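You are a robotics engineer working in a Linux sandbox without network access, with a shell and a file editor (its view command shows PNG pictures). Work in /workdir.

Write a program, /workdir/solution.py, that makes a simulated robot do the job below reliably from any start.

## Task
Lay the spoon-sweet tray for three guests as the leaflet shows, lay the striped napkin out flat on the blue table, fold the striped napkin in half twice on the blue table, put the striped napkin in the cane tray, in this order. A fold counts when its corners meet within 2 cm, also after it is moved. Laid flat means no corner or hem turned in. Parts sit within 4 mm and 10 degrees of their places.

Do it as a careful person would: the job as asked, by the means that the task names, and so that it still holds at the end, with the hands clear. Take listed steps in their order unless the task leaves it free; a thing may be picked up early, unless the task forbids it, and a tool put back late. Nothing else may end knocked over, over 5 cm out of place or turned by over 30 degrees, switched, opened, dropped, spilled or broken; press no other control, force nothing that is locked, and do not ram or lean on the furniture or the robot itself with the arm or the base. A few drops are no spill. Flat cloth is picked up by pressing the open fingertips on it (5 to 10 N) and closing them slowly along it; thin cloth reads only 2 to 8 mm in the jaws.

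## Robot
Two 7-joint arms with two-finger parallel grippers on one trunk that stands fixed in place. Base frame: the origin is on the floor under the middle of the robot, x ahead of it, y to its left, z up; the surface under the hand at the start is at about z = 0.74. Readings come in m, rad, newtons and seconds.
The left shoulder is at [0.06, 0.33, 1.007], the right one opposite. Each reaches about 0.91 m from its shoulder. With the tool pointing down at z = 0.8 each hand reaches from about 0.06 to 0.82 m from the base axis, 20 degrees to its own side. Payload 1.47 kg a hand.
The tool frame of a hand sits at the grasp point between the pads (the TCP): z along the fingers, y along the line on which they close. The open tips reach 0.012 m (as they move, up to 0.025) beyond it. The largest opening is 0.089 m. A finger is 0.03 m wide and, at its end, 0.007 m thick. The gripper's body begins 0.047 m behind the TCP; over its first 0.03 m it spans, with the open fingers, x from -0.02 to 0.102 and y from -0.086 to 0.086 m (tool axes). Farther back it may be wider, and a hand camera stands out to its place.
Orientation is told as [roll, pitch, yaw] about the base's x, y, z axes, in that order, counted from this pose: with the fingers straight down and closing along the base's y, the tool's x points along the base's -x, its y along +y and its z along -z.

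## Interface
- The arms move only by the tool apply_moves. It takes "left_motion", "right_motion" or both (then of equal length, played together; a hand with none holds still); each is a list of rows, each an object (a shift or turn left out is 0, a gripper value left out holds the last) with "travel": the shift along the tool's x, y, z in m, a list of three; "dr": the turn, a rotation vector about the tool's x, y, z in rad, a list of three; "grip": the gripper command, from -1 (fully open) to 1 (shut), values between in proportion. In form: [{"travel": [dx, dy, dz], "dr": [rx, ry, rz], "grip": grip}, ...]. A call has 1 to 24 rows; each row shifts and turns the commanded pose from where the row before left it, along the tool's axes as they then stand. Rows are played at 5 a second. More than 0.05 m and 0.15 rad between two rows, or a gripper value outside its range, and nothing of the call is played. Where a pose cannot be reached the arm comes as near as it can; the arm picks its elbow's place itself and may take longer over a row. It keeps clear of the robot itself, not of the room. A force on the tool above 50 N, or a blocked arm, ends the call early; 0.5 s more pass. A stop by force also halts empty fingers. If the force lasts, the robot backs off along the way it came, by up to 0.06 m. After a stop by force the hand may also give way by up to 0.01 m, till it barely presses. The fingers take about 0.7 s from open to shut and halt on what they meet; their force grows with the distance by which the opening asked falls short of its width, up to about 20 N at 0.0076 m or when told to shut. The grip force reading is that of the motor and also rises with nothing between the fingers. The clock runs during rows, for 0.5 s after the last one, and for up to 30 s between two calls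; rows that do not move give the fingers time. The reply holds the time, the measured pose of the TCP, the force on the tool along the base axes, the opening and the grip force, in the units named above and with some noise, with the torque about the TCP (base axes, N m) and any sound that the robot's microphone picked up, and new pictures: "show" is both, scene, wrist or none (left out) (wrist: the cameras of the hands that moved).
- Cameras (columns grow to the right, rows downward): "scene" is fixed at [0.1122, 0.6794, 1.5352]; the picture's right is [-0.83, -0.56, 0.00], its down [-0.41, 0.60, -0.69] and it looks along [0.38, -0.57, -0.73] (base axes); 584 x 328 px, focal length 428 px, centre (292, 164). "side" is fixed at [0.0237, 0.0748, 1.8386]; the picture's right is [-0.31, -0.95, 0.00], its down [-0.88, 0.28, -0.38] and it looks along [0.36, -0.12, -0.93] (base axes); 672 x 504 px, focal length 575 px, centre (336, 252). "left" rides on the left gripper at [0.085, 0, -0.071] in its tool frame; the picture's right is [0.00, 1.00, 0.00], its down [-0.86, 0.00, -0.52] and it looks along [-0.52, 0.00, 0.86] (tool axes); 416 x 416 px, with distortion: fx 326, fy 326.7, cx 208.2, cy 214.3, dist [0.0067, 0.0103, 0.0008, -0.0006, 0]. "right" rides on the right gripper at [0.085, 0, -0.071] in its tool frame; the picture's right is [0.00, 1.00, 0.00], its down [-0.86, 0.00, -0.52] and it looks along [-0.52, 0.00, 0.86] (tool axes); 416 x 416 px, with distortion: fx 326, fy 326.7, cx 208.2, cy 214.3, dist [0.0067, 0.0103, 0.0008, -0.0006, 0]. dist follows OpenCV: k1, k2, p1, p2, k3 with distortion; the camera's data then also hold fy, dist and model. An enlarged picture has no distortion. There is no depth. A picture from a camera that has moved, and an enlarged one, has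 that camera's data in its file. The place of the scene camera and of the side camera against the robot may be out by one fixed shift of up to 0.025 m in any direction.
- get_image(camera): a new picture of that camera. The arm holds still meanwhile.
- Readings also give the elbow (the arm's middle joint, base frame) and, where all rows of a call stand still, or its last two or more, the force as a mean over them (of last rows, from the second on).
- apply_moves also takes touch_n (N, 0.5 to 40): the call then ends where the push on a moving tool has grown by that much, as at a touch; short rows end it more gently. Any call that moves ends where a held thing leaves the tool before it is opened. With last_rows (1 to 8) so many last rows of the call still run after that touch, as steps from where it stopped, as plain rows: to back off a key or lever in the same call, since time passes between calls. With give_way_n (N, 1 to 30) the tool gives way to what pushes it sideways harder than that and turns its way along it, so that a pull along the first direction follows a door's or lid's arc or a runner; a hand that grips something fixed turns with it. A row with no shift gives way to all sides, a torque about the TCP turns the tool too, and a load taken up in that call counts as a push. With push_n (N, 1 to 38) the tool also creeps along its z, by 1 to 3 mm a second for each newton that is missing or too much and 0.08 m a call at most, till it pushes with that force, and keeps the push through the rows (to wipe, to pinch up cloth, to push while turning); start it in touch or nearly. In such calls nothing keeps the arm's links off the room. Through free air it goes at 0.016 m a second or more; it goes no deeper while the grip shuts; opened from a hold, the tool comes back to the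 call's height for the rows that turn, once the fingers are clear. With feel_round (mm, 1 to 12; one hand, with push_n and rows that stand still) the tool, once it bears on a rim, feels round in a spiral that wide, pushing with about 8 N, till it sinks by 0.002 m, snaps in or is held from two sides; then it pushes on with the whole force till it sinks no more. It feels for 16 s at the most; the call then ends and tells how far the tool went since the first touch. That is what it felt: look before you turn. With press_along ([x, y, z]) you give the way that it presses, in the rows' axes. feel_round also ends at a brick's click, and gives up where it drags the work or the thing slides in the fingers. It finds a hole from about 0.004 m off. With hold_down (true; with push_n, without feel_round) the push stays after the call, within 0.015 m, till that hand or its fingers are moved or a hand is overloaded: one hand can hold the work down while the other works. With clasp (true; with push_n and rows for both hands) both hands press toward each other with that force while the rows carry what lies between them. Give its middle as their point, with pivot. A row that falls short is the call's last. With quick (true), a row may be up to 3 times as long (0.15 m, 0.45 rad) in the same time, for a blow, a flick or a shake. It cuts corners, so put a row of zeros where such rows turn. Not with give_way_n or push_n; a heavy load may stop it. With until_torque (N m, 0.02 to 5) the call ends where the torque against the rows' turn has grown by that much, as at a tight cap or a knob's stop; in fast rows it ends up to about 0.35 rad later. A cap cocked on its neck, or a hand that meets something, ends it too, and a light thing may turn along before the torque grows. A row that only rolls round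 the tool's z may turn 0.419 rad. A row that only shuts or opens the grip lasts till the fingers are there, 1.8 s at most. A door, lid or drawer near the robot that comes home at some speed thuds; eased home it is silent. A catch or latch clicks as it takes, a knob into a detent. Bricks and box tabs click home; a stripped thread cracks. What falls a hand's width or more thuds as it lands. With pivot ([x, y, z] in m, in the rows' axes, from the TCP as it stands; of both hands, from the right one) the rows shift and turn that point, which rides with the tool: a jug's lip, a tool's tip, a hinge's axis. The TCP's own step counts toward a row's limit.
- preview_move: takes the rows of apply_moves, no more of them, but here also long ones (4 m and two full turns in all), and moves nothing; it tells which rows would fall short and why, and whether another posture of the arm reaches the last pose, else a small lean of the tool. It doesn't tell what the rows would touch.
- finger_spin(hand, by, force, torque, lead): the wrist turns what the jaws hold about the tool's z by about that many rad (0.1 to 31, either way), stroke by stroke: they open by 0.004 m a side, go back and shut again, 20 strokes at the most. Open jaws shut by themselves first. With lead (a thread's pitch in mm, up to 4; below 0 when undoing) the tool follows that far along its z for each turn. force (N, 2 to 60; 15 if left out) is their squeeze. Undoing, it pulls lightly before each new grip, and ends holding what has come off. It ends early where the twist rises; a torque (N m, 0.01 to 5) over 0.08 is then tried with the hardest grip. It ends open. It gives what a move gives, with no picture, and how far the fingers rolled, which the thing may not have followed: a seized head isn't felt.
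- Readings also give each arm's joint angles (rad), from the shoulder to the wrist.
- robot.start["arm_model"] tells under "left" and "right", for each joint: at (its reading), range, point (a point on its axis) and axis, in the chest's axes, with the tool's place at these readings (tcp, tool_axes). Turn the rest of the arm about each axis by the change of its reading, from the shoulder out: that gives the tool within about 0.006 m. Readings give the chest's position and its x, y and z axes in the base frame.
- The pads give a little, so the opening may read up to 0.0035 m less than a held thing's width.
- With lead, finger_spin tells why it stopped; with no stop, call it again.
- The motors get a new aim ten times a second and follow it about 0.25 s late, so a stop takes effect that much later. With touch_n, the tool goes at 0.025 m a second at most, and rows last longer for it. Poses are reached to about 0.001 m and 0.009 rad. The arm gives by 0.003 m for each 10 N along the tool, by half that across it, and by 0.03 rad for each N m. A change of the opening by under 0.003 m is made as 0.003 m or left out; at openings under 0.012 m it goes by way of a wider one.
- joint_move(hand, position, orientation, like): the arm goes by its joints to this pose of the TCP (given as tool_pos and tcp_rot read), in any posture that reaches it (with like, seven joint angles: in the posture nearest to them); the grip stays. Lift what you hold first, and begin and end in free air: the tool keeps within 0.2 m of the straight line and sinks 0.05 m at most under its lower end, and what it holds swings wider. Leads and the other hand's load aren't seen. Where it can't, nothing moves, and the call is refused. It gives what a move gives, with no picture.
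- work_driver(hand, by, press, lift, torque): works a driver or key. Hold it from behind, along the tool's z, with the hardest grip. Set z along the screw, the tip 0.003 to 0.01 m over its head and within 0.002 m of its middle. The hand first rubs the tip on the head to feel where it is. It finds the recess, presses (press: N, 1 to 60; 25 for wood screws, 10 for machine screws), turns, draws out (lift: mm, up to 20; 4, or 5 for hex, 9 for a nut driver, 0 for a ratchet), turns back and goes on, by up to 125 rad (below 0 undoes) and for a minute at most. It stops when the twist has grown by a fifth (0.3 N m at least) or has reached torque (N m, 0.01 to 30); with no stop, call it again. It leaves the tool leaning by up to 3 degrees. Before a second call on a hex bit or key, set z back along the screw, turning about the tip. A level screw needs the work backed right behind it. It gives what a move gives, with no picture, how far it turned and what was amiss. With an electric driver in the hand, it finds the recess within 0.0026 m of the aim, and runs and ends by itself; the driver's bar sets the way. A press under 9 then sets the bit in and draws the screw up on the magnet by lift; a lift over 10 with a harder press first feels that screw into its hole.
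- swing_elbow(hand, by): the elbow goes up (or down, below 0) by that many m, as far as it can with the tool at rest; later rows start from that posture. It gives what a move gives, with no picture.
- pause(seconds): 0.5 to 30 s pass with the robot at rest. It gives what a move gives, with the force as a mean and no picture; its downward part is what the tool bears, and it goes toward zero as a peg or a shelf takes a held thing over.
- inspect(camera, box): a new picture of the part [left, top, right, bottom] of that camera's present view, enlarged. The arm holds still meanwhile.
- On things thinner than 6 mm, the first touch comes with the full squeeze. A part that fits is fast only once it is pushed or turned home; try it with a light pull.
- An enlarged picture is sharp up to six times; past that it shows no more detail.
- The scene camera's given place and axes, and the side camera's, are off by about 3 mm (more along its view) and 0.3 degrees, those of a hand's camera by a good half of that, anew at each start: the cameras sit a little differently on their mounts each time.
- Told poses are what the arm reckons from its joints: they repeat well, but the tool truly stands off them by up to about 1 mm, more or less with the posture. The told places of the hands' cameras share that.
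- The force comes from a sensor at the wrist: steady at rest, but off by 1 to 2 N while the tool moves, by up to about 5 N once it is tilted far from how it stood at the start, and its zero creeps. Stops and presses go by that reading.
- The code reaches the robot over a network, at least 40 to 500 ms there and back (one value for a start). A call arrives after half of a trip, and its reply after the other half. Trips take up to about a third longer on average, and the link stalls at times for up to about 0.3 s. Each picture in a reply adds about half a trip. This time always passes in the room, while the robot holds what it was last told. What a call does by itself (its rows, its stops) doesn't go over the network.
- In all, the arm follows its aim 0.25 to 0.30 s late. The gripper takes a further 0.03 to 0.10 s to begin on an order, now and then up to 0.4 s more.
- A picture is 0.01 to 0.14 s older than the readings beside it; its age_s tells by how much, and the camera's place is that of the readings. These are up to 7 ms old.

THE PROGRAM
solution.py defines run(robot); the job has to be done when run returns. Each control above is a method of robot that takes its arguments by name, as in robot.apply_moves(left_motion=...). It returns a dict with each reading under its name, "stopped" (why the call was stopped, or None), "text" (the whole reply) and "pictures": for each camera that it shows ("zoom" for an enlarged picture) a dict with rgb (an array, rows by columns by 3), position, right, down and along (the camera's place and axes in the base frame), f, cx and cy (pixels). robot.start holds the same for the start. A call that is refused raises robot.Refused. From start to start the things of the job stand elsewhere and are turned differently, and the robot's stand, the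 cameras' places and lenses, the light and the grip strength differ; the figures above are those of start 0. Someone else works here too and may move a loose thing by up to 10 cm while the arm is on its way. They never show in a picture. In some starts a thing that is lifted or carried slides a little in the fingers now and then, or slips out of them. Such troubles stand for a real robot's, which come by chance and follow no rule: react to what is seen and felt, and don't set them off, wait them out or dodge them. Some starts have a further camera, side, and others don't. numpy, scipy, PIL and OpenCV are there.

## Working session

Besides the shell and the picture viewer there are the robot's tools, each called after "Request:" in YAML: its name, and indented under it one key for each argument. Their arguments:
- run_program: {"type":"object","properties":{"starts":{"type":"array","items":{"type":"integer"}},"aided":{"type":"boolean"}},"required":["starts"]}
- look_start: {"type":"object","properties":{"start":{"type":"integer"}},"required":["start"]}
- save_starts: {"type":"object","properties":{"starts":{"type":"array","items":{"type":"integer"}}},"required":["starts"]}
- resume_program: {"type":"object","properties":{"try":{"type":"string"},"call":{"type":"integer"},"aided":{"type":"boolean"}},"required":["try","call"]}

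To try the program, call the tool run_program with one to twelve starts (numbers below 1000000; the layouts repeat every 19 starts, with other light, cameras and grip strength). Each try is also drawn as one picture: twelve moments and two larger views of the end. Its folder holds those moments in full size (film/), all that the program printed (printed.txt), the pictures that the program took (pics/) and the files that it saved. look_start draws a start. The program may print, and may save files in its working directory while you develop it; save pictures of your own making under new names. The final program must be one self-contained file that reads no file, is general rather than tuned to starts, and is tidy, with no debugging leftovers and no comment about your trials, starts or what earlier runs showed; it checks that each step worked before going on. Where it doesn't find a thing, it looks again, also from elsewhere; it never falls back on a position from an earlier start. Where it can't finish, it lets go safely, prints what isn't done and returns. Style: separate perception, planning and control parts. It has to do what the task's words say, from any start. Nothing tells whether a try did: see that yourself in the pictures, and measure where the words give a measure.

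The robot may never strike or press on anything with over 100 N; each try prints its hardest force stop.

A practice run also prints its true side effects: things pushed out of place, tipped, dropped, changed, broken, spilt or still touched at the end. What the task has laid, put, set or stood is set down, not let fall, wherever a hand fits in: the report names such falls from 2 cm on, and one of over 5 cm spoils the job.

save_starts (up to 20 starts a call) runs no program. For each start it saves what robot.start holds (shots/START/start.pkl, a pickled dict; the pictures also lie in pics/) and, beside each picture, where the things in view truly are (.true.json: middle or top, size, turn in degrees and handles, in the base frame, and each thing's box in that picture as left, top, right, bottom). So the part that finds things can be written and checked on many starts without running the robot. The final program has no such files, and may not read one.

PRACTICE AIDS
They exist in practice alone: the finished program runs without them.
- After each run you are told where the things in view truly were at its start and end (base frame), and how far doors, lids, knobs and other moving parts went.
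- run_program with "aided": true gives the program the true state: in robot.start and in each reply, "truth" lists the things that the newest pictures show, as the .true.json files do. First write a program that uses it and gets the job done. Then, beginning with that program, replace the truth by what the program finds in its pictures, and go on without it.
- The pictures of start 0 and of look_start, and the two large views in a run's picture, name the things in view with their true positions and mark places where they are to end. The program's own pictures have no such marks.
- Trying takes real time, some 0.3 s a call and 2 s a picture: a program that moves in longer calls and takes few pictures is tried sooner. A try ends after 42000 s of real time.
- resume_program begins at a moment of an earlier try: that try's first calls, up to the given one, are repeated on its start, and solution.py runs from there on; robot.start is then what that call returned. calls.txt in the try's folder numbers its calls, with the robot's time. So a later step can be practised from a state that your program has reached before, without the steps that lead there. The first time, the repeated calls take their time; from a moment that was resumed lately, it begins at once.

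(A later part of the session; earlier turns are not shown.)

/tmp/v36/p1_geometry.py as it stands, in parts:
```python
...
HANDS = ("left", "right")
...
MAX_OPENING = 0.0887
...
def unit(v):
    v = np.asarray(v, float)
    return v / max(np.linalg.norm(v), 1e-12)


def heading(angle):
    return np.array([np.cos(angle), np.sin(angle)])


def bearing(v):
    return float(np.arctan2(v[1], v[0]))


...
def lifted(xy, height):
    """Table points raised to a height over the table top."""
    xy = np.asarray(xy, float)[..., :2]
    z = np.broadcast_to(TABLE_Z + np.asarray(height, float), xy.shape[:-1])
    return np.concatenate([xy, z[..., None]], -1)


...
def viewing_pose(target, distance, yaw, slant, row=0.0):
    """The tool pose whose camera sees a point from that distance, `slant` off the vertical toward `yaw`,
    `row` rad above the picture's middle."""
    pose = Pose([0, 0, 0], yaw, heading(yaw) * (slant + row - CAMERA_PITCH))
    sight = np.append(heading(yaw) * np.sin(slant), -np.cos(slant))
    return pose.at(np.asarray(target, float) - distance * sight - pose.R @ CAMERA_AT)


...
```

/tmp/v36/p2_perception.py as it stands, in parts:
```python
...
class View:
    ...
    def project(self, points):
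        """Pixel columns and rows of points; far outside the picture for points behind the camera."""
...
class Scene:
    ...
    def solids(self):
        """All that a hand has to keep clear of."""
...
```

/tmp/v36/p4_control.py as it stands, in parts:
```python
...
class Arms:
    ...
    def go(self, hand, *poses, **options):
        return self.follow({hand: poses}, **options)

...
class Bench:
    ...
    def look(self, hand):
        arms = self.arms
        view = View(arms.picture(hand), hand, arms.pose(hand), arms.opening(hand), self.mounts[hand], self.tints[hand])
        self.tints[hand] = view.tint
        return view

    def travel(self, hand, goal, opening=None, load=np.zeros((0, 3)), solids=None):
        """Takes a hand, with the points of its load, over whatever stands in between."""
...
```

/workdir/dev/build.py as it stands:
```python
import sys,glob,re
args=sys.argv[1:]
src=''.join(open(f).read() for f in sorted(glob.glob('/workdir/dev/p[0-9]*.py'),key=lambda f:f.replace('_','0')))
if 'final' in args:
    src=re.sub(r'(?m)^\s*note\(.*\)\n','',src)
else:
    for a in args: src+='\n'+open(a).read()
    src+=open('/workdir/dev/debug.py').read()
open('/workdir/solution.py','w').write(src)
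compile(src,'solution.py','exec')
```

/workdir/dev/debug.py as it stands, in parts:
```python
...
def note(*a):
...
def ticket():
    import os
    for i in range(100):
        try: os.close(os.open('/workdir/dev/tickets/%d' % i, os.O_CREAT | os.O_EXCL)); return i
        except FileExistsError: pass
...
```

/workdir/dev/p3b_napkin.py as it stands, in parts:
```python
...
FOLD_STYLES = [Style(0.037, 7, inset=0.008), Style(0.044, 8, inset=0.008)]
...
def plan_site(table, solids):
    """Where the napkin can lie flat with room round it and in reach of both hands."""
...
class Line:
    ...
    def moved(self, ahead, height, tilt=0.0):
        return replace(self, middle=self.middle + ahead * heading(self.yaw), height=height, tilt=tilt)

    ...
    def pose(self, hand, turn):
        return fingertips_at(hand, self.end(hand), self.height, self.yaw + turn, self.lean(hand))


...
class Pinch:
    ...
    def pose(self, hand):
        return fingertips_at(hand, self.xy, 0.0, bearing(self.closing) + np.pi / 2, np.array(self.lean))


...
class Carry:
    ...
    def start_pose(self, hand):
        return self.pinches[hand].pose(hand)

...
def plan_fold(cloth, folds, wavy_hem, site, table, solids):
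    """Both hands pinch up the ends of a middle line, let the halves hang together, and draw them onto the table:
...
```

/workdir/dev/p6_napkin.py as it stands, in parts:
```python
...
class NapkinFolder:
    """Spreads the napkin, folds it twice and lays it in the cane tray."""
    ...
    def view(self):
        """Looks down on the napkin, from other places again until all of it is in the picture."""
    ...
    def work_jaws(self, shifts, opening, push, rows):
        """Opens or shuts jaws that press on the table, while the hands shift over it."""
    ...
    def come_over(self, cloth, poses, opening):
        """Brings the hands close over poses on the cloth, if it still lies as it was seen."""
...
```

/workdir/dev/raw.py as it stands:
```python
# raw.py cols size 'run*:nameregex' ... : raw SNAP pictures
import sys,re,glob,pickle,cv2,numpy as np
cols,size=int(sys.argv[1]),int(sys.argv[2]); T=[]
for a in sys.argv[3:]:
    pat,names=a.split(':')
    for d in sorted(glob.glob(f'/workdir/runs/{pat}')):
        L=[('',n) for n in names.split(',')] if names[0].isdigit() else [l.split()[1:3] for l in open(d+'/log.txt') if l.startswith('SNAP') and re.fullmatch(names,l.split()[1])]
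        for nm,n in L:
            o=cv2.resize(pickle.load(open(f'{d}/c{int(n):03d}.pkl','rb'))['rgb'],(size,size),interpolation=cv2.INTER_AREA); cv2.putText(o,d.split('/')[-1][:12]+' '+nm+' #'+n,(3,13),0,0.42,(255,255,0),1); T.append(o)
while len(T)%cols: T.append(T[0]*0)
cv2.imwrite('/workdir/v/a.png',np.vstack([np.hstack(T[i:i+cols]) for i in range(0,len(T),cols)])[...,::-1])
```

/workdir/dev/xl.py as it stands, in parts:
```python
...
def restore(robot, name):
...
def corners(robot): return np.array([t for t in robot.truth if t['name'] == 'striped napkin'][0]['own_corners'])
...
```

```bash
cd /workdir/dev; cut -c1-210 ../runs/056_start221/log.txt | grep -v "pic right look<view" | tail -52; python3 t28.py '056*' 2
```

```text
SNAP view 3 share 0.52 box [141 278] d 5 T 0.51 [270, 2, 270, 7, 271, 269] z [4 4 2 1]
FOLD Line(0.457 -0.110 y0.13 s0.122 h0.141) Line(0.506 -0.102 y0.13 s0.119 h0.008) 0.0157 WAVY 0.0
NIPPLAN [0.008, 0.008, 0.008]
  #4 t395/8 travel<park<take_turn R P(0.2504 -0.6208 h0.3617 y2.20 l-0.01,-0.00) F[0.1,-0.4,-0.3] w0.0883 g0
  #5 t397/10 unwind<park<take_turn R P(0.2505 -0.6210 h0.3615 y2.20 l-0.01,-0.00) F[-0.1,-0.2,-0.1] w0.0883 g0
UNWIND right [-1.03, -0.431, 0.035, 2.072, 0.003, 1.504, -0.061]
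  #6 t402/13 travel<come_over<pinch_up L P(0.4508 -0.0477 h0.1287 y4.84 l0.01,-0.06) F[-0.2,0.4,0.7] w0.0442 g0
  #7 pic left look<come_over<pinch_up [[0.332,-0.2,0.744],[0.599,-0.157,0.744],[0.6,-0.157,0.742],[0.333,-0.194,0.741]] 0.51
  #8 t403/14 come_over<pinch_up<crease L P(0.4492 -0.0466 h0.0428 y4.84 l0.01,-0.05) F[-0.5,0.3,1.0] w0.0442 g0
  #9 t405/18 touch_down<work_jaws<pinch_up L P(0.4502 -0.0470 h0.0253 y4.84 l0.01,-0.06) F[-0.2,0.1,1.5] w0.0442 g0 touch
  #10 t409/32 work_jaws<pinch_up<crease L P(0.4503 -0.0480 h0.0261 y4.84 l0.02,-0.06) F[-1.2,-0.3,7.0] w0.0026 g28
PINCH l2.6 0.0157 Style(opening=0.044, push=8, cover=1.0, inset=0.008, turn=0.0)
  #11 t410/38 crease<_fold L P(0.4483 -0.0390 h0.0407 y4.85 l0.05,-0.36) F[-0.2,0.5,0.5] w0.0026 g28
  #12 t415/58 travel<crease<_fold R P(0.4660 -0.1720 h0.0900 y1.70 l-0.00,0.06) F[0.0,-0.4,0.0] w0.0442 g0
  #13 t416/61 crease<_fold R P(0.4645 -0.1718 h0.0551 y1.70 l-0.01,0.06) F[-0.1,-0.4,0.1] w0.0442 g0
  #14 t417/65 set_opening<crease<_fold R P(0.4646 -0.1723 h0.0552 y1.70 l-0.01,0.06) F[-0.2,-0.6,0.1] w0.0442 g0
  #15 t419/72 crease<_fold R P(0.4587 -0.1189 h0.0291 y1.70 l-0.02,0.12) F[-0.1,-0.7,0.5] w0.0442 g0
  #16 t440/167 set_opening<crease<_fold R P(0.4588 -0.1191 h0.0305 y1.70 l-0.01,0.12) F[0.3,-0.8,2.7] w0.0032 g11
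  #17 t441/177 set_opening<crease<_fold R P(0.4583 -0.1195 h0.0290 y1.70 l-0.02,0.12) F[0.1,-0.9,0.6] w0.0442 g0
  #18 t442/182 crease<_fold R P(0.4614 -0.1441 h0.0296 y1.70 l-0.01,0.05) F[-0.2,-0.7,0.1] w0.0442 g0
  #19 t454/237 set_opening<crease<_fold R P(0.4617 -0.1441 h0.0301 y1.70 l-0.01,0.05) F[0.6,-0.2,1.8] w0.0035 g9
  #20 t455/243 set_opening<crease<_fold R P(0.4623 -0.1447 h0.0294 y1.70 l-0.01,0.05) F[0.1,-0.8,0.2] w0.0435 g0
  #21 t457/247 crease<_fold R P(0.4652 -0.1716 h0.0286 y1.70 l-0.01,0.06) F[0.1,-0.5,0.1] w0.0435 g0
  #22 t468/292 set_opening<crease<_fold R P(0.4652 -0.1714 h0.0289 y1.70 l-0.01,0.06) F[0.1,-0.2,1.4] w0.0035 g6
PINCH l2.6 r3.5 0.0157 Style(opening=0.044, push=8, cover=1.0, inset=0.008, turn=0.0) NIPS right [3.2 3.5 3.5]
  #23 pic right _truth<_fold [[0.366,-0.198,0.745],[0.558,-0.17,0.746],[0.567,-0.167,0.743],[0.363,-0.192,0.741]] 0.4
STAGE C 23 {'tips': [[0.4493, -0.0478, 0.7574], [0.4651, -0.1698, 0.744]], 'C': [[0.366, -0.198, 0.745], [0.558, -0.17, 0.746], [0.567, -0.167, 0.743], [0.363, -0.192, 0.741]], 'w': [0.0026, 0.0035]}
  #24 t471/306 trace<_fold L P(0.3287 -0.0599 h0.1660 y4.84 l0.01,-0.06) F[-0.3,0.4,0.5] w0.0026 g28 R P(0.3444 -0.1857 h0.1664 y1.70 l-0.01,0.06) F[0.1,-0.6,0.2] w0.0035 g6
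  #25 pic right _truth<_fold [[0.35,-0.2,0.78],[0.376,-0.196,0.794],[0.375,-0.19,0.779],[0.349,-0.195,0.773]] 0.09
STAGE H 25 {'tips': [[0.3289, -0.0615, 0.881], [0.3442, -0.1842, 0.8814]], 'C': [[0.35, -0.2, 0.78], [0.376, -0.196, 0.794], [0.375, -0.19, 0.779], [0.349, -0.195, 0.773]], 'w': [0.0026, 0.0035]}
  #26 t475/323 trace<_fold L P(0.5096 -0.0411 h0.0301 y4.84 l-0.49,-0.12) F[-0.2,0.4,0.5] w0.0026 g28 R P(0.5246 -0.1600 h0.0295 y1.70 l-0.51,-0.01) F[0.2,-2.0,-0.3] w0.0035 g6
  #27 pic right _truth<_fold [[0.415,-0.198,0.744],[0.433,-0.192,0.741],[0.417,-0.189,0.741],[0.411,-0.19,0.741]] 0.24
STAGE std 27 {'tips': [[0.4979, -0.044, 0.7482], [0.5125, -0.1601, 0.7476]], 'C': [[0.415, -0.198, 0.744], [0.433, -0.192, 0.741], [0.417, -0.189, 0.741], [0.411, -0.19, 0.741]], 'w': [0.0026, 0.0035]}
  #28 t476/329 set_opening<release<_fold L P(0.5095 -0.0410 h0.0303 y4.84 l-0.49,-0.12) F[-0.1,0.4,0.3] w0.0160 g0 R P(0.5244 -0.1600 h0.0297 y1.70 l-0.51,-0.01) F[-0.5,-2.3,0.2] w0.0154 g0
  #29 t478/332 release<_fold L P(0.5325 -0.0343 h0.1339 y4.84 l-0.49,-0.12) F[-0.2,0.7,0.1] w0.0160 g0 R P(0.5494 -0.1602 h0.1335 y1.70 l-0.50,-0.01) F[0.3,-2.3,-0.9] w0.0154 g0
  #30 t480/333 set_opening<release<_fold L P(0.5326 -0.0346 h0.1344 y4.84 l-0.49,-0.12) F[-0.5,0.4,0.4] w0.0400 g0 R P(0.5493 -0.1602 h0.1334 y1.70 l-0.50,-0.01) F[0.0,-2.2,-1.0] w0.0403 g0
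  #31 t484/336 travel<park<take_turn L P(0.2493 0.6210 h0.3587 y4.10 l-0.01,-0.00) F[0.0,0.6,0.3] w0.0400 g0
  #32 t490/339 travel<view R P(0.4464 -0.1137 h0.3618 y3.65 l0.30,0.17) F[0.2,0.0,1.4] w0.0883 g0
  #33 t493/341 unwind<view R P(0.4463 -0.1138 h0.3619 y3.66 l0.29,0.17) F[0.0,0.0,1.7] w0.0883 g0
UNWIND right [0.494, -0.386, 0.012, 2.149, 0.009, 1.042, -0.01]
SNAP view 34 share 0.27 box [142 144] d 4 T 0.26 [19, 16, 6, 9, 8, 22] z [5 1 1 1]
SPINES [np.float64(1.7085587100359076), 0.1280315552720524]
WIPE right Flaw(xy=array([ 0.411, -0.197]), outward=array([-0.4612, -0.8873]), depth=0.0) 0.0271
  #35 t498/344 travel<come_over<wipe R P(0.4413 -0.1400 h0.1294 y2.66 l-0.04,-0.08) F[0.0,-0.6,-0.2] w0.0102 g0
  #36 pic right look<come_over<wipe [[0.414,-0.197,0.745],[0.432,-0.192,0.741],[0.416,-0.19,0.741],[0.41,-0.19,0.741]] 0.26
  #37 t500/346 come_over<wipe<iron R P(0.4400 -0.1406 h0.0425 y2.66 l-0.05,-0.09) F[0.0,-0.3,-0.5] w0.0102 g0
  #38 t501/351 touch_down<wipe<iron R P(0.4402 -0.1405 h0.0287 y2.66 l-0.04,-0.09) F[0.3,-0.4,1.2] w0.0102 g0 touch
  #39 t505/361 wipe<iron R P(0.4266 -0.1667 h0.0228 y2.67 l-0.01,-0.02) F[0.2,0.6,3.8] w0.0659 g1
  #40 t506/363 rise<wipe<iron R P(0.4255 -0.1680 h0.0909 y2.66 l-0.01,-0.02) F[0.1,-0.9,-0.3] w0.0656 g0
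  #41 t510/365 travel<view R P(0.4473 -0.1146 h0.3627 y3.65 l0.30,0.16) F[0.3,-0.2,1.5] w0.0890 g0
SNAP view 42 share 0.27 box [142 144] d 4 T 0.26 [19, 16, 7, 9, 9, 23] z [5 1 1 1]
END 42 [ 0.4564 -0.1095] [np.float64(1.7085587100359076), 0.1280315552720524]
221 ('0.044', '8') l2.6 0.0157
221 ('0.044', '8') l2.6 r3.5
    0 s123  -74 -136    |  -69 -134    |  -66  134    |  -66  135    |
    C       -77 -102   6|  -70 -104  10|  -74   92   5|  -72  101   8| E206
    H       -78    4 101|  -73    3 108|  -77   30  87|  -71   30 102| E34
  std       -84 -101   4|  -76 -104   7|  -80  -83   7|  -75  -98   7| E22
    R E22 #34
```

```bash
cd /workdir/dev; cat > xr.py <<'E'
def run(robot):
    V = ticket(); robot.tag = 'cloth'
    B = restore(robot, '221'); F = NapkinFolder(B); S = B.scene; A = B.arms
    F.site = plan_site(S.table, [s for s in S.solids() if s is not S.basket]); note('TRAY DONE')
    cloth = F.view(); F.spines = [bearing(cloth.centre - corners(robot)[:, :2].mean(0))]
    carry = plan_fold(cloth, 1, F.wavy_hem, F.site, S.table, S.solids()); style = FOLD_STYLES[1]
    loose, bound = sorted(HANDS, key=lambda hand: carry.pinches[hand].xy @ heading(F.spines[0]))
    start, end = carry.pinches[bound], carry.pinches[loose]; way = unit(end.xy - start.xy)
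    note('FOLD', carry.up[0], carry.down[-1], carry.margin)
    B.travel(loose, viewing_pose(lifted(end.xy, 0.01), 0.22, bearing(-way), 1.1, -0.3), MAX_OPENING)
    F.come_over(None, {bound: carry.start_pose(bound)}, style.opening); F.work_jaws({bound: np.zeros(2)}, 0.0, 8, 9)
    note('PINCH', 'l r', carry.margin, style)
    def shot(tag):
        tips = np.array([[*start.xy, .74], [*end.xy, .74]])[::1 if bound == 'left' else -1]
        v = B.look(loose); u, w = v.project(lifted(end.xy, 0.03)); note('STAGE', tag, robot.n, str(dict(tips=tips.tolist(), C=corners(robot).tolist())))
        robot.inspect(camera=loose, box=[int(u - 110), int(w - 110), int(u + 110), min(int(w + 110), 415)]); note('SNAP', tag, robot.n)
    shot('P')
    for up, lean in ((0.02, 0.06), (0.02, 0.4), (0.035, 0.4), (0.05, 0.4), (0.065, 0.4), (0.085, 0.4)):
        A.go(bound, replace(start, lean=lean * way).pose(bound).moved(up=up), speed=0.05); shot('T%d_%d' % (up * 1000, lean * 100))
E
rm -f tickets/*; python3 build.py xl.py xr.py
```

```text
(no output)
```

Request:
resume_program:
  try: "036_start221"
  call: 163
  aided: true

```text
start 221: the program ran to its end; ended at 418 s after 28 calls; force stops 0; side effects: ss napkin is still touched; picture: runs/057_start221/film.png
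truly, at the start (base frame, m): serving tray middle [0.576, 0.188, 0.761], turned -91.0 degrees; guest glass middle [0.485, 0.5, 0.778], turned 63.0 degrees; sweet dish middle [0.655, 0.618, 0.756], turned 164.0 degrees; sweet fork middle [0.331, 0.151, 0.8], turned -97.0 degrees; guest glass middle [0.347, 0.513, 0.778], turned -124.0 degrees; sweet dish middle [0.445, 0.378, 0.756], turned -93.0 degrees; sweet fork middle [0.328, 0.127, 0.8], turned -97.0 degrees; guest glass middle [0.449, 0.246, 0.778], turned 61.0 degrees; sweet dish middle [0.355, 0.366, 0.756], turned 163.0 degrees; sweet fork middle [0.33, 0.103, 0.8], turned -97.0 degrees; fig sweet jar middle [0.441, 0.144, 0.774], turned -108.0 degrees; striped napkin middle [0.508, -0.041, 0.756], its own corners [[0.399, 0.0, 0.741], [0.44, -0.036, 0.741], [0.592, -0.049, 0.741], [0.527, 0.047, 0.769]], 33% lying open; blue table top [0.655, 0.1, 0.74], turned 90.0 degrees; cane tray top [0.416, -0.315, 0.745], turned 100.0 degrees; fork block middle [0.331, 0.127, 0.757], turned -97.0 degrees; cane tray middle [0.416, -0.315, 0.751], turned -80.0 degrees
truly, at the end (base frame, m): serving tray middle [0.576, 0.188, 0.761], turned -91.0 degrees; guest glass middle [0.485, 0.5, 0.778], turned 63.0 degrees; sweet dish middle [0.655, 0.618, 0.756], turned 164.0 degrees; sweet fork middle [0.331, 0.151, 0.8], turned -97.0 degrees; guest glass middle [0.347, 0.513, 0.778], turned -124.0 degrees; sweet dish middle [0.445, 0.378, 0.756], turned -93.0 degrees; sweet fork middle [0.328, 0.127, 0.8], turned -97.0 degrees; guest glass middle [0.449, 0.246, 0.778], turned 61.0 degrees; sweet dish middle [0.355, 0.366, 0.756], turned 163.0 degrees; sweet fork middle [0.33, 0.103, 0.8], turned -97.0 degrees;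 fig sweet jar middle [0.441, 0.144, 0.774], turned -108.0 degrees; striped napkin middle [0.457, -0.092, 0.776], its own corners [[0.397, -0.159, 0.744], [0.545, -0.132, 0.743], [0.546, -0.131, 0.742], [0.397, -0.156, 0.741]], 26% lying open; blue table top [0.655, 0.1, 0.74], turned 90.0 degrees; cane tray top [0.43, -0.493, 0.745], turned 100.0 degrees; fork block middle [0.331, 0.127, 0.757], turned -97.0 degrees; cane tray middle [0.43, -0.493, 0.751], turned -80.0 degrees
```

```bash
cd /workdir/dev; python3 t28.py '057*' 2; python3 raw.py 4 330 '057*:[PT].*'; tail -3 ../runs/057*/log.txt | cut -c1-200
```

```text
221 ('0.044', '8') l r
    0 s122  -74 -136    |  -68 -134    |  -65  134    |  -65  135    |
    P       -59 -135  -4|  -56 -133  -1|  -55  133  -4|  -54  135  -2| 
T20_6       -59 -132  -5|  -56 -130  -1|  -49  127  -5|  -50  129  -2| E262
T20_40       -56 -125  -5|  -53 -123  -1|  -49  124  -5|  -49  126  -2| E251
T35_40       -52 -117  -5|  -48 -114  -1|  -47  119  -5|  -46  121  -2| E238
T50_40       -49 -108  -6|  -45 -107  -1|  -44  111  -4|  -43  113  -2| E222
T65_40       -46  -96  -5|  -43  -95  -1|  -39  101  -4|  -39  103  -2| E199
T85_40       -41  -65  -4|  -38  -66  -1|  -34   84  -3|  -33   85  -2| E151
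STAGE T85_40 27 {'tips': [[0.44938857894507356, -0.04891679418049932, 0.74], [0.4650840243502302, -0.17010890083396812, 0.74]], 'C': [[0.398, -0.159, 0.744], [0.545, -0.132, 0.743], [0.546, -0.131, 0.
  #28 pic right shot [[0.397,-0.159,0.744],[0.545,-0.132,0.743],[0.546,-0.131,0.742],[0.397,-0.156,0.741]] 0.26
SNAP T85_40 28
```

View /workdir/v/a.png

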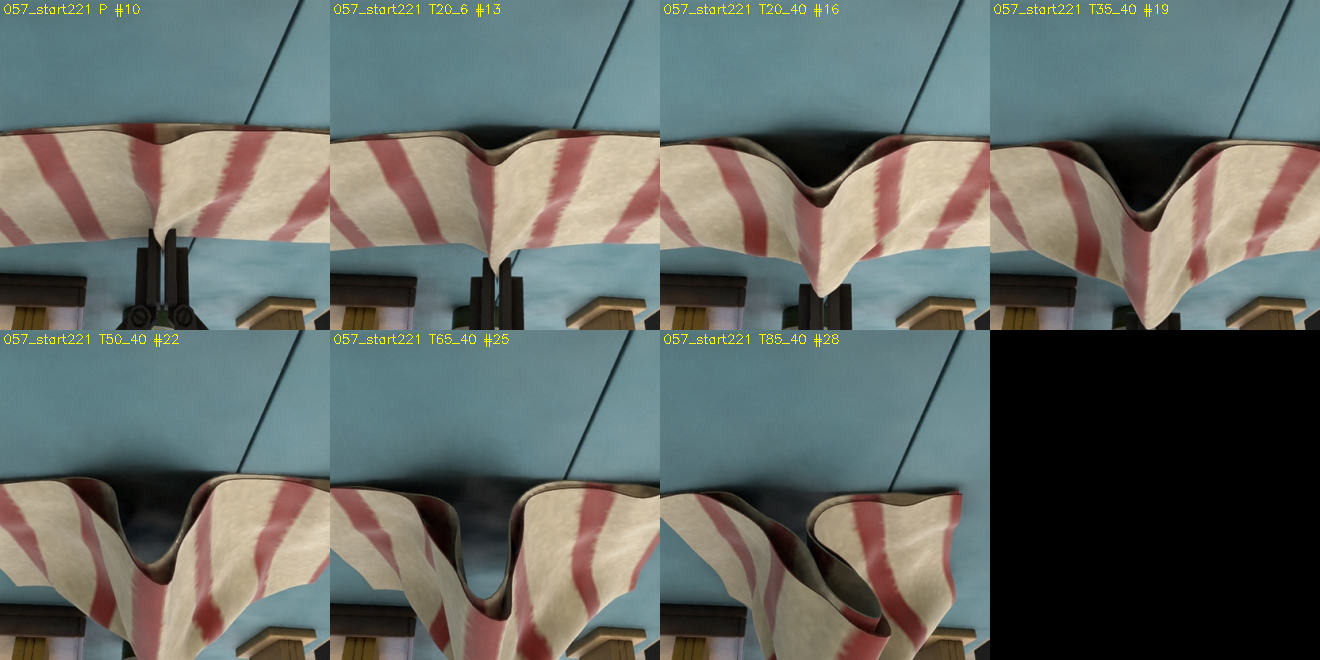

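```bash
cd /workdir/dev; wc -l p*.py x*.py debug.py build.py; cat p6_napkin.py
```

```text
   167 p1_geometry.py
   435 p2_perception.py
   154 p2b_napkin.py
   154 p3_planning.py
   433 p3b_napkin.py
   209 p4_control.py
   217 p5_tray.py
   346 p6_napkin.py
    12 p9_run.py
     7 pk.py
    29 x_measure.py
    38 x_survey.py
    52 xa.py
    37 xb.py
    73 xc.py
    22 xd.py
     9 xe.py
    44 xf.py
    18 xg.py
    62 xh.py
    40 xj.py
    51 xl.py
    65 xlib.py
    43 xlib2.py
    19 xr.py
    23 xs.py
    64 xw.py
    73 debug.py
    10 build.py
  2906 total


OPT = dict(rounds=22, run=0.02, dip=0.008, wipe=5, gap=0.0016, again=False, press=6, pace=0.08, extra=0.016, near=0.068, nips=3, prop=0.022)


class NapkinFolder:
    """Spreads the napkin, folds it twice and lays it in the cane tray."""

    def __init__(self, bench):
        self.bench, self.arms, self.scene = bench, bench.arms, bench.scene
        self.site = self.pivot = self.basket_home = self.doubted = None
        self.shunned, self.wiped, self.spines, self.wavy_hem = [], [], [], np.zeros(2)
        self.last_share, self.may_turn, self.stalls, self.nearly_flat, self.vain_wipes = None, True, 0, 0, 0

    def tidy_away(self):
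        self.make_room()
        try:
            self.fold_and_stow()
        finally:
            persist("the cane tray is not back in its place", self.slide_basket, self.basket_home)

    def fold_and_stow(self):
        """Goes on from each shape that looks right, and back to spreading from any other."""
        folds = 0
        for _ in range(OPT['rounds']):
            cloth = self.view()
            try:
                if not cloth.lies_folded(folds, 0.002 * (folds == 0 and self.nearly_flat > 12)):
                    folds = 0
                    self.flatten(cloth)
                elif folds < 2:
                    self.fold(cloth, folds)
                    folds += 1
                elif OPT['again']:
                    folds = self.nearly_flat = 0
                    self.stow(cloth)
                    note('ALL DONE')
                    self.fetch(stripes_in(self.find_basket(), self.scene))
                else:
                    return self.stow(cloth)
            except Setback as setback:
                note('SETBACK', setback)
                continue
        raise Trouble("the napkin is not " + ("laid flat and folded", "folded twice", "in the cane tray")[folds])

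    def make_room(self):
        """Chooses where the napkin is to lie, and slides the cane tray away from there for the time being."""
        bench, scene = self.bench, self.scene
        bench.take_turn("right")
        bench.calibrate("right", scene.basket)
        others = [solid for solid in scene.solids() if solid is not scene.basket]
        self.site, self.basket_home = plan_site(scene.table, others), scene.basket.xy.copy()
        note('SITE', self.site.xy, self.site.yaw)
        self.pivot = plan_pivot(self.site, others)
        aside = scene.basket.xy + plan_shift(scene.basket, self.site, self.pivot, scene.table, others)
        persist("the cane tray is in the napkin's way", self.slide_basket, aside)

    def find_basket(self):
        bench, scene = self.bench, self.scene
        bench.take_turn("right")
        bench.travel("right", overview_pose("right", scene.basket.xy, 0.33), MAX_OPENING)
        view = bench.look("right")
        if not scene.refresh(view, scene.basket):
            bench.survey()
            raise Setback("the cane tray is not where it was")
        return view

    def slide_basket(self, goal):
        arms, bench, basket = self.arms, self.bench, self.scene.basket
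        for _ in range(3):
            self.find_basket()
            basket = self.scene.basket
            shift = goal - basket.xy
            if np.linalg.norm(shift) < 0.012:
                return
            grasp = rim_grasp(basket, shift, [solid for solid in self.scene.solids() if solid is not basket])
            bench.travel("right", grasp.at_height(0.08), 0.022)
            arms.go("right", grasp.at_height(0.055))
            if arms.go("right", grasp, touch_n=5) == "done":
                arms.set_opening(["right"], 0.0, rows=4)
                note('RIM', arms.opening("right"), shift)
                if arms.opening("right") > 0.003:
                    arms.go("right", arms.pose("right").moved(shift), speed=0.1)
                    basket.xy = basket.xy + arms.pose("right").xy - grasp.xy
                arms.set_opening(["right"], 0.016)
            arms.go("right", arms.pose("right").at_height(0.09))
        raise Setback("it does not follow the hand")

    def view(self):
        """Looks down on the napkin, from other places again until all of it is in the picture."""
        bench, scene = self.bench, self.scene
        for turn in (0.0, 0.0, 0.7, -0.7, 0.0):
            bench.take_turn("right")
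            bench.travel("right", overview_pose("right", scene.napkin, 0.46, turn), MAX_OPENING)
            self.arms.unwind("right")
            cloth = Cloth([bench.look("right")], Grid.around(scene.napkin, 0.3, 0.001), scene)
            if cloth.found:
                scene.napkin = cloth.centre
            else:
                bench.survey()
            if cloth.whole:
                note('CLOTH', cloth, self.arms.robot.n)
                return cloth
        raise Trouble("the napkin is not to be seen in full")

    def touch_down(self, hand):
        """Lowers the fingertips until they touch close over the table."""
        for _ in range(3):
            self.arms.go(hand, self.arms.pose(hand).at_height(0.015), speed=0.02, touch_n=2)
            if self.arms.pose(hand).height < TIP_LENGTH + 0.007:
                break

    def work_jaws(self, shifts, opening, push, rows):
        """Opens or shuts jaws that press on the table, while the hands shift over it."""
        arms = self.arms
        for hand in shifts:
            self.touch_down(hand)
        ramps = {hand: np.linspace(grip_command(arms.opening(hand)), grip_command(opening), rows + 1)[1:] for hand in shifts}
        steps = {hand: [*(shift @ arms.pose(hand).R[:2, :2] / rows).tolist(), 0.0] for hand, shift in shifts.items()}
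        arms.play({hand: [STILL] * int(push / 5 + 1) + [{"grip": float(grip), "travel": steps[hand]} for grip in ramp]
                   for hand, ramp in ramps.items()}, push_n=push)

    def come_over(self, cloth, poses, opening):
        """Brings the hands close over poses on the cloth, if it still lies as it was seen."""
        hands = sorted(poses, reverse=True)
        for hand in hands:
            self.bench.travel(hand, poses[hand].at_height(0.13 if reach_margin(hand, poses[hand]) > 0.02 else 0.075), opening)
        if cloth and not cloth.same_as(self.doubted) and not cloth.agrees_with(self.bench.look(hands[0]), self.scene):
            self.doubted = cloth
            raise Setback("it was moved")
        self.doubted = None
        self.arms.follow({hand: [poses[hand].at_height(0.042)] for hand in hands}, speed=0.12)

    def pinch_up(self, cloth, carry, thickness=0.0006):
        """Pinches the cloth where a carry begins."""
        arms, hands, style = self.arms, list(carry.pinches), next(iter(carry.pinches.values())).style
        self.come_over(cloth, {hand: carry.start_pose(hand) for hand in hands}, style.opening)
        self.work_jaws({hand: pinch.shift for hand, pinch in carry.pinches.items()}, 0.0, style.push, round(style.opening / 0.005))
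        if arms.readings["stopped"]:
            arms.set_opening(hands, 0.0, rows=3, push_n=style.push)
        note('PINCH', *['%s%.1f' % (hand[0], 1000 * arms.opening(hand)) for hand in hands], carry.margin, style)
        if min(arms.opening(hand) for hand in hands) < thickness:
            self.undo_pinches(carry)
            raise Setback("the jaws missed it")

    def undo_pinches(self, carry, wider=0.0):
        """Opens the jaws on the table, so that the cloth between the fingers lies flat again."""
        opening = next(iter(carry.pinches.values())).style.opening
        shifts = {hand: -turn2(self.arms.pose(hand).yaw - carry.start_pose(hand).yaw) @ pinch.shift * (1 + wider / opening)
                  for hand, pinch in carry.pinches.items()}
        self.work_jaws(shifts, opening + wider, 3, 7)
        self.rise(shifts)

    def rise(self, hands):
        self.arms.follow({hand: [self.arms.pose(hand).moved(up=0.07)] for hand in hands}, speed=0.15)

    def trace(self, carry, lines, speed=0.15):
        """Takes the hands along lines, also on from where a call ended early."""
        ways = carry.poses(lines)
        lead = next(iter(ways))
        while ways[lead]:
            outcome = self.arms.follow(ways, speed)
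            if outcome in ("done", "blocked"):
                break
            note('TRACE', outcome)
            nearest = np.argmin([dist(pose.p, self.arms.pose(lead).p) for pose in ways[lead]])
            ways = {hand: way[max(nearest, 1):] for hand, way in ways.items()}

    def stretch(self, carry):
        """Draws the hands apart until the hem between them is taut, and gives the span at which it just is not."""
        arms = self.arms
        arms.follow(carry.poses(carry.down[:1]), speed=0.012, touch_n=2)
        tips = [arms.pose(hand).p + TIP_LENGTH * arms.pose(hand).R[:, 2] for hand in HANDS]
        taut = (arms.force("right") - arms.force("left")) @ unit(tips[0] - tips[1]) / 2
        note('SPAN', carry.up[-1].span, dist(*tips), taut)
        return dist(*tips) - 0.003 - 0.001 * np.clip(taut, 0, 10)

    def flatten(self, cloth):
        """Wipes over a flaw in a napkin that is nearly flat, for as long as that helps. A flaw that outlasts
        wiping and spreading is tucked under, so the napkin is turned over. Any other napkin is spread."""
        flaw, solids = cloth.flaw(), self.scene.solids()
        if cloth.share > 0.94 and cloth.has_size(0, slack=0.012) and DEEPEST_FLAWS[0] <= flaw.depth < 0.04:
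            self.nearly_flat += 1
            wipe = plan_wipe(flaw, solids)
            if wipe.margin > 0 and all(dist(flaw.xy, old.xy) > 0.04 or flaw.depth < old.depth - 0.0025 for old in self.wiped):
                return self.wipe(cloth, flaw, wipe)
            self.vain_wipes += 1
            flip = self.vain_wipes > (flaw.depth < 0.011) and plan_flip(cloth, flaw, self.site, solids)
            if flip and flip.margin > -0.002:
                return self.flip(cloth, flip)
        self.spread(cloth)

    def flip(self, cloth, carry):
        """Lays the napkin with its free hem upside down, for the next spreading to take it by that hem."""
        note('FLIP', carry.down[-1], carry.margin)
        self.pinch_up(cloth, carry)
        self.trace(carry, carry.up + carry.down)
        self.undo_pinches(carry)
        self.scene.napkin, self.shunned, self.wiped = self.site.xy, [carry.down[2].end(hand) for hand in HANDS], []
        self.last_share, self.vain_wipes, self.may_turn = 0.4, 0, False

    def wipe(self, cloth, flaw, wipe):
        arms, hand = self.arms, wipe.hand
        note('WIPE', hand, flaw, wipe.margin)
        self.bench.take_turn(hand)
        self.come_over(cloth, {hand: wipe.poses[0]}, WIPE_OPENINGS[0])
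        self.touch_down(hand)
        rows = [dict(row_between(a, b), grip=grip_command(opening))
                for a, b, opening in zip(wipe.poses, wipe.poses[1:], WIPE_OPENINGS[1:])]
        arms.play({hand: [STILL] * 4 + rows}, push_n=OPT['wipe'])
        self.rise([hand])
        self.wiped.append(flaw)

    def iron(self, cloth):
        """Wipes outward over the open corners of a fold, which tend to curl up as they land."""
        for corner in cloth.open_corners(self.spines):
            wipe = plan_wipe(corner, self.scene.solids())
            if wipe.margin > 0:
                self.wipe(cloth, corner, wipe)
        self.wiped = []

    def turn(self, cloth, angle):
        """Turns the napkin on the table, and gives the way it lies then."""
        arms, stroke = self.arms, plan_turning(cloth.centre, angle, self.site, self.pivot, self.scene.solids())
        note('TURN', stroke.hand, angle, stroke.margin)
        if stroke.margin < 0:
            return cloth
        self.bench.take_turn(stroke.hand)
        self.come_over(cloth, {stroke.hand: stroke.poses[0]}, PRESS_OPENING)
        self.touch_down(stroke.hand)
        arms.play({stroke.hand: [STILL] * 3}, push_n=OPT['press'])
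        height = arms.pose(stroke.hand).height
        arms.go(stroke.hand, *(pose.at_height(height) for pose in stroke.poses[1:]), speed=OPT['pace'], push_n=OPT['press'])
        self.rise([stroke.hand])
        self.shunned = [self.site.xy + turn2(angle) @ (spot - cloth.centre) for spot in self.shunned]
        self.scene.napkin = self.site.xy
        return self.view()

    def spread(self, cloth):
        """Lays the napkin out by two of its tips, or else by one. Where that brings no gain, the pinch is varied."""
        first = self.last_share is None
        self.shunned, self.wiped = self.shunned + [flaw.xy for flaw in self.wiped[-1:]], []
        self.stalls = 0 if first or cloth.share > min(self.last_share + 0.06, 0.85) else self.stalls + 1
        self.last_share = cloth.share
        style, carry = OTHER_STYLES[(self.stalls - 1) % len(OTHER_STYLES)] if self.stalls else PLAIN, None
        if not first and self.stalls % 4 != 3:
            carry, turn = choose_spreading(cloth, self.shunned, style, self.site, self.scene.solids())
            turning = turn and (not carry or self.may_turn and cloth.share < 0.94)
            self.may_turn = not turning
            if turning:
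                cloth = self.turn(cloth, turn)
                carry, _ = choose_spreading(cloth, self.shunned, style, self.site, self.scene.solids())
        if carry:
            self.pinch_up(cloth, carry)
            self.shunned, self.wavy_hem = [carry.down[-1].end(hand) for hand in HANDS], unit(carry.down[-1].middle - self.site.xy)
            self.trace(carry, carry.up, 0.18)
            span = self.stretch(carry)
            self.trace(carry, [replace(line, span=span) for line in carry.down])
        else:
            tip = max(cloth.tips(), key=lambda tip: min(tip.turn, 1.0) + 2 * tip.likeness * (not first) - 8 * dist(tip.xy, (0.2, 0.0)))
            carry = plan_tug(cloth, tip, style, 0.3 if self.stalls > 1 or cloth.share < 0.3 else 0.0, self.site, self.scene.solids())
            note('TUG', tip, carry.down[0], carry.margin)
            self.pinch_up(cloth, carry)
            self.shunned = []
            self.trace(carry, carry.up + carry.down, 0.15)
        self.undo_pinches(carry, OPT['extra'])
        self.scene.napkin = self.site.xy

    def fold(self, cloth, folds):
        carry = plan_fold(cloth, folds, self.wavy_hem, self.site, self.scene.table, self.scene.solids())
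        if not carry or carry.margin < -0.008:
            self.spread(cloth)
            raise Setback("it lies out of reach")
        note('FOLD', carry.up[0], carry.down[-1], carry.margin)
        self.spines = self.spines[:folds]
        (self.crease if folds else self.pinch_up)(cloth, carry)
        self.trace(carry, carry.up + carry.down, 0.12)
        self.release(carry)

    def crease(self, cloth, carry):
        """A pinch on the table is sure of both layers only at the first fold's spine. So one hand lifts a ridge
        there, and the other one nips it along to the open side."""
        arms, style = self.arms, FOLD_STYLES[1]
        loose, bound = sorted(HANDS, key=lambda hand: carry.pinches[hand].xy @ heading(self.spines[0]))
        prop, nips = plan_nips(carry, bound, loose, self.scene.solids())
        self.bench.take_turn(bound)
        self.pinch_up(cloth, replace(carry, pinches={bound: carry.pinches[bound]}), 0.0012)
        arms.go(bound, prop, speed=0.05)
        self.bench.travel(loose, nips[-1].at_height(0.09), NIP_OPENING)
        arms.go(loose, nips[-1].at_height(0.055))
        held = []
        for nip in nips:
            arms.set_opening([loose], NIP_OPENING)
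            arms.go(loose, nip.at_height(arms.pose(loose).height), nip, speed=0.08)
            arms.set_opening([loose], 0.0, rows=4)
            held.append(arms.opening(loose))
        note('PINCH', *['%s%.1f' % (h[0], 1000 * arms.opening(h)) for h in HANDS], carry.margin, style, 'NIPS', loose, np.array(held) * 1000)
        if min(map(arms.opening, HANDS)) < 0.0012:
            arms.go(bound, carry.start_pose(bound).moved(up=0.006), speed=0.05)
            self.undo_pinches(carry)
            raise Setback("the jaws missed it")

    def release(self, carry):
        """Draws the leaning fingers off the spine of a fold."""
        arms = self.arms
        arms.set_opening(HANDS, 0.012 + max(map(arms.opening, HANDS)), rows=3)
        arms.follow({hand: [pose.at(pose.p - 0.035 * pose.R[:, 2]), pose.at(pose.p - 0.05 * pose.R[:, 2] + 0.06 * UP)]
                     for hand, pose in zip(HANDS, map(arms.pose, HANDS))}, speed=0.1)
        arms.set_opening(HANDS, 0.04)
        self.spines = [spine + carry.down[-1].yaw - carry.up[0].yaw for spine in self.spines]
        self.spines.append(bearing(carry.down[-1].middle - carry.down[0].middle))
        self.scene.napkin = carry.down[-1].middle - 0.05 * heading(self.spines[-1])
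        self.shunned, self.wiped, self.wavy_hem, self.last_share, self.vain_wipes = [], [], np.zeros(2), 1.0, 0

    def stow(self, cloth):
        scene = self.scene

        def planned():
            return plan_stowing(cloth, self.spines[-1], scene.basket, [solid for solid in scene.solids() if solid is not scene.basket])

        self.find_basket()
        carry = planned()
        note('STOW', carry.down[-1], carry.margin)
        self.pinch_up(cloth, carry, 0.003)
        self.trace(carry, carry.up, 0.1)
        before = scene.basket.xy
        hanging = Thing(Kind("napkin", (0.03, 0.07), 0.0, 0.1), carry.up[-1].middle, carry.up[-1].yaw, 0.04)
        scene.refresh(self.bench.look("right"), scene.basket, [hanging], least_shift=0.012)
        if dist(before, scene.basket.xy) > 0:
            carry = planned()
            self.trace(carry, carry.up[-1:], 0.1)
        self.trace(carry, carry.down, 0.1)
        self.undo_pinches(carry)
        stripes = stripes_in(self.find_basket(), scene)
        note('SNAP stowed', self.arms.robot.n, stripes and (stripes.kind.half, scene.basket.inward(stripes.xy)))
        if not lies_stowed(stripes, scene.basket):
            self.fetch(stripes)
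            raise Setback("it does not lie folded in the cane tray")

    def fetch(self, stripes):
        """Takes the napkin back to its site, if it lies on the cane tray."""
        if stripes:
            carry = plan_fetching(stripes, self.scene.basket, self.site, self.scene.solids())
            self.pinch_up(None, carry)
            self.trace(carry, carry.up + carry.down)
            self.undo_pinches(carry)
```

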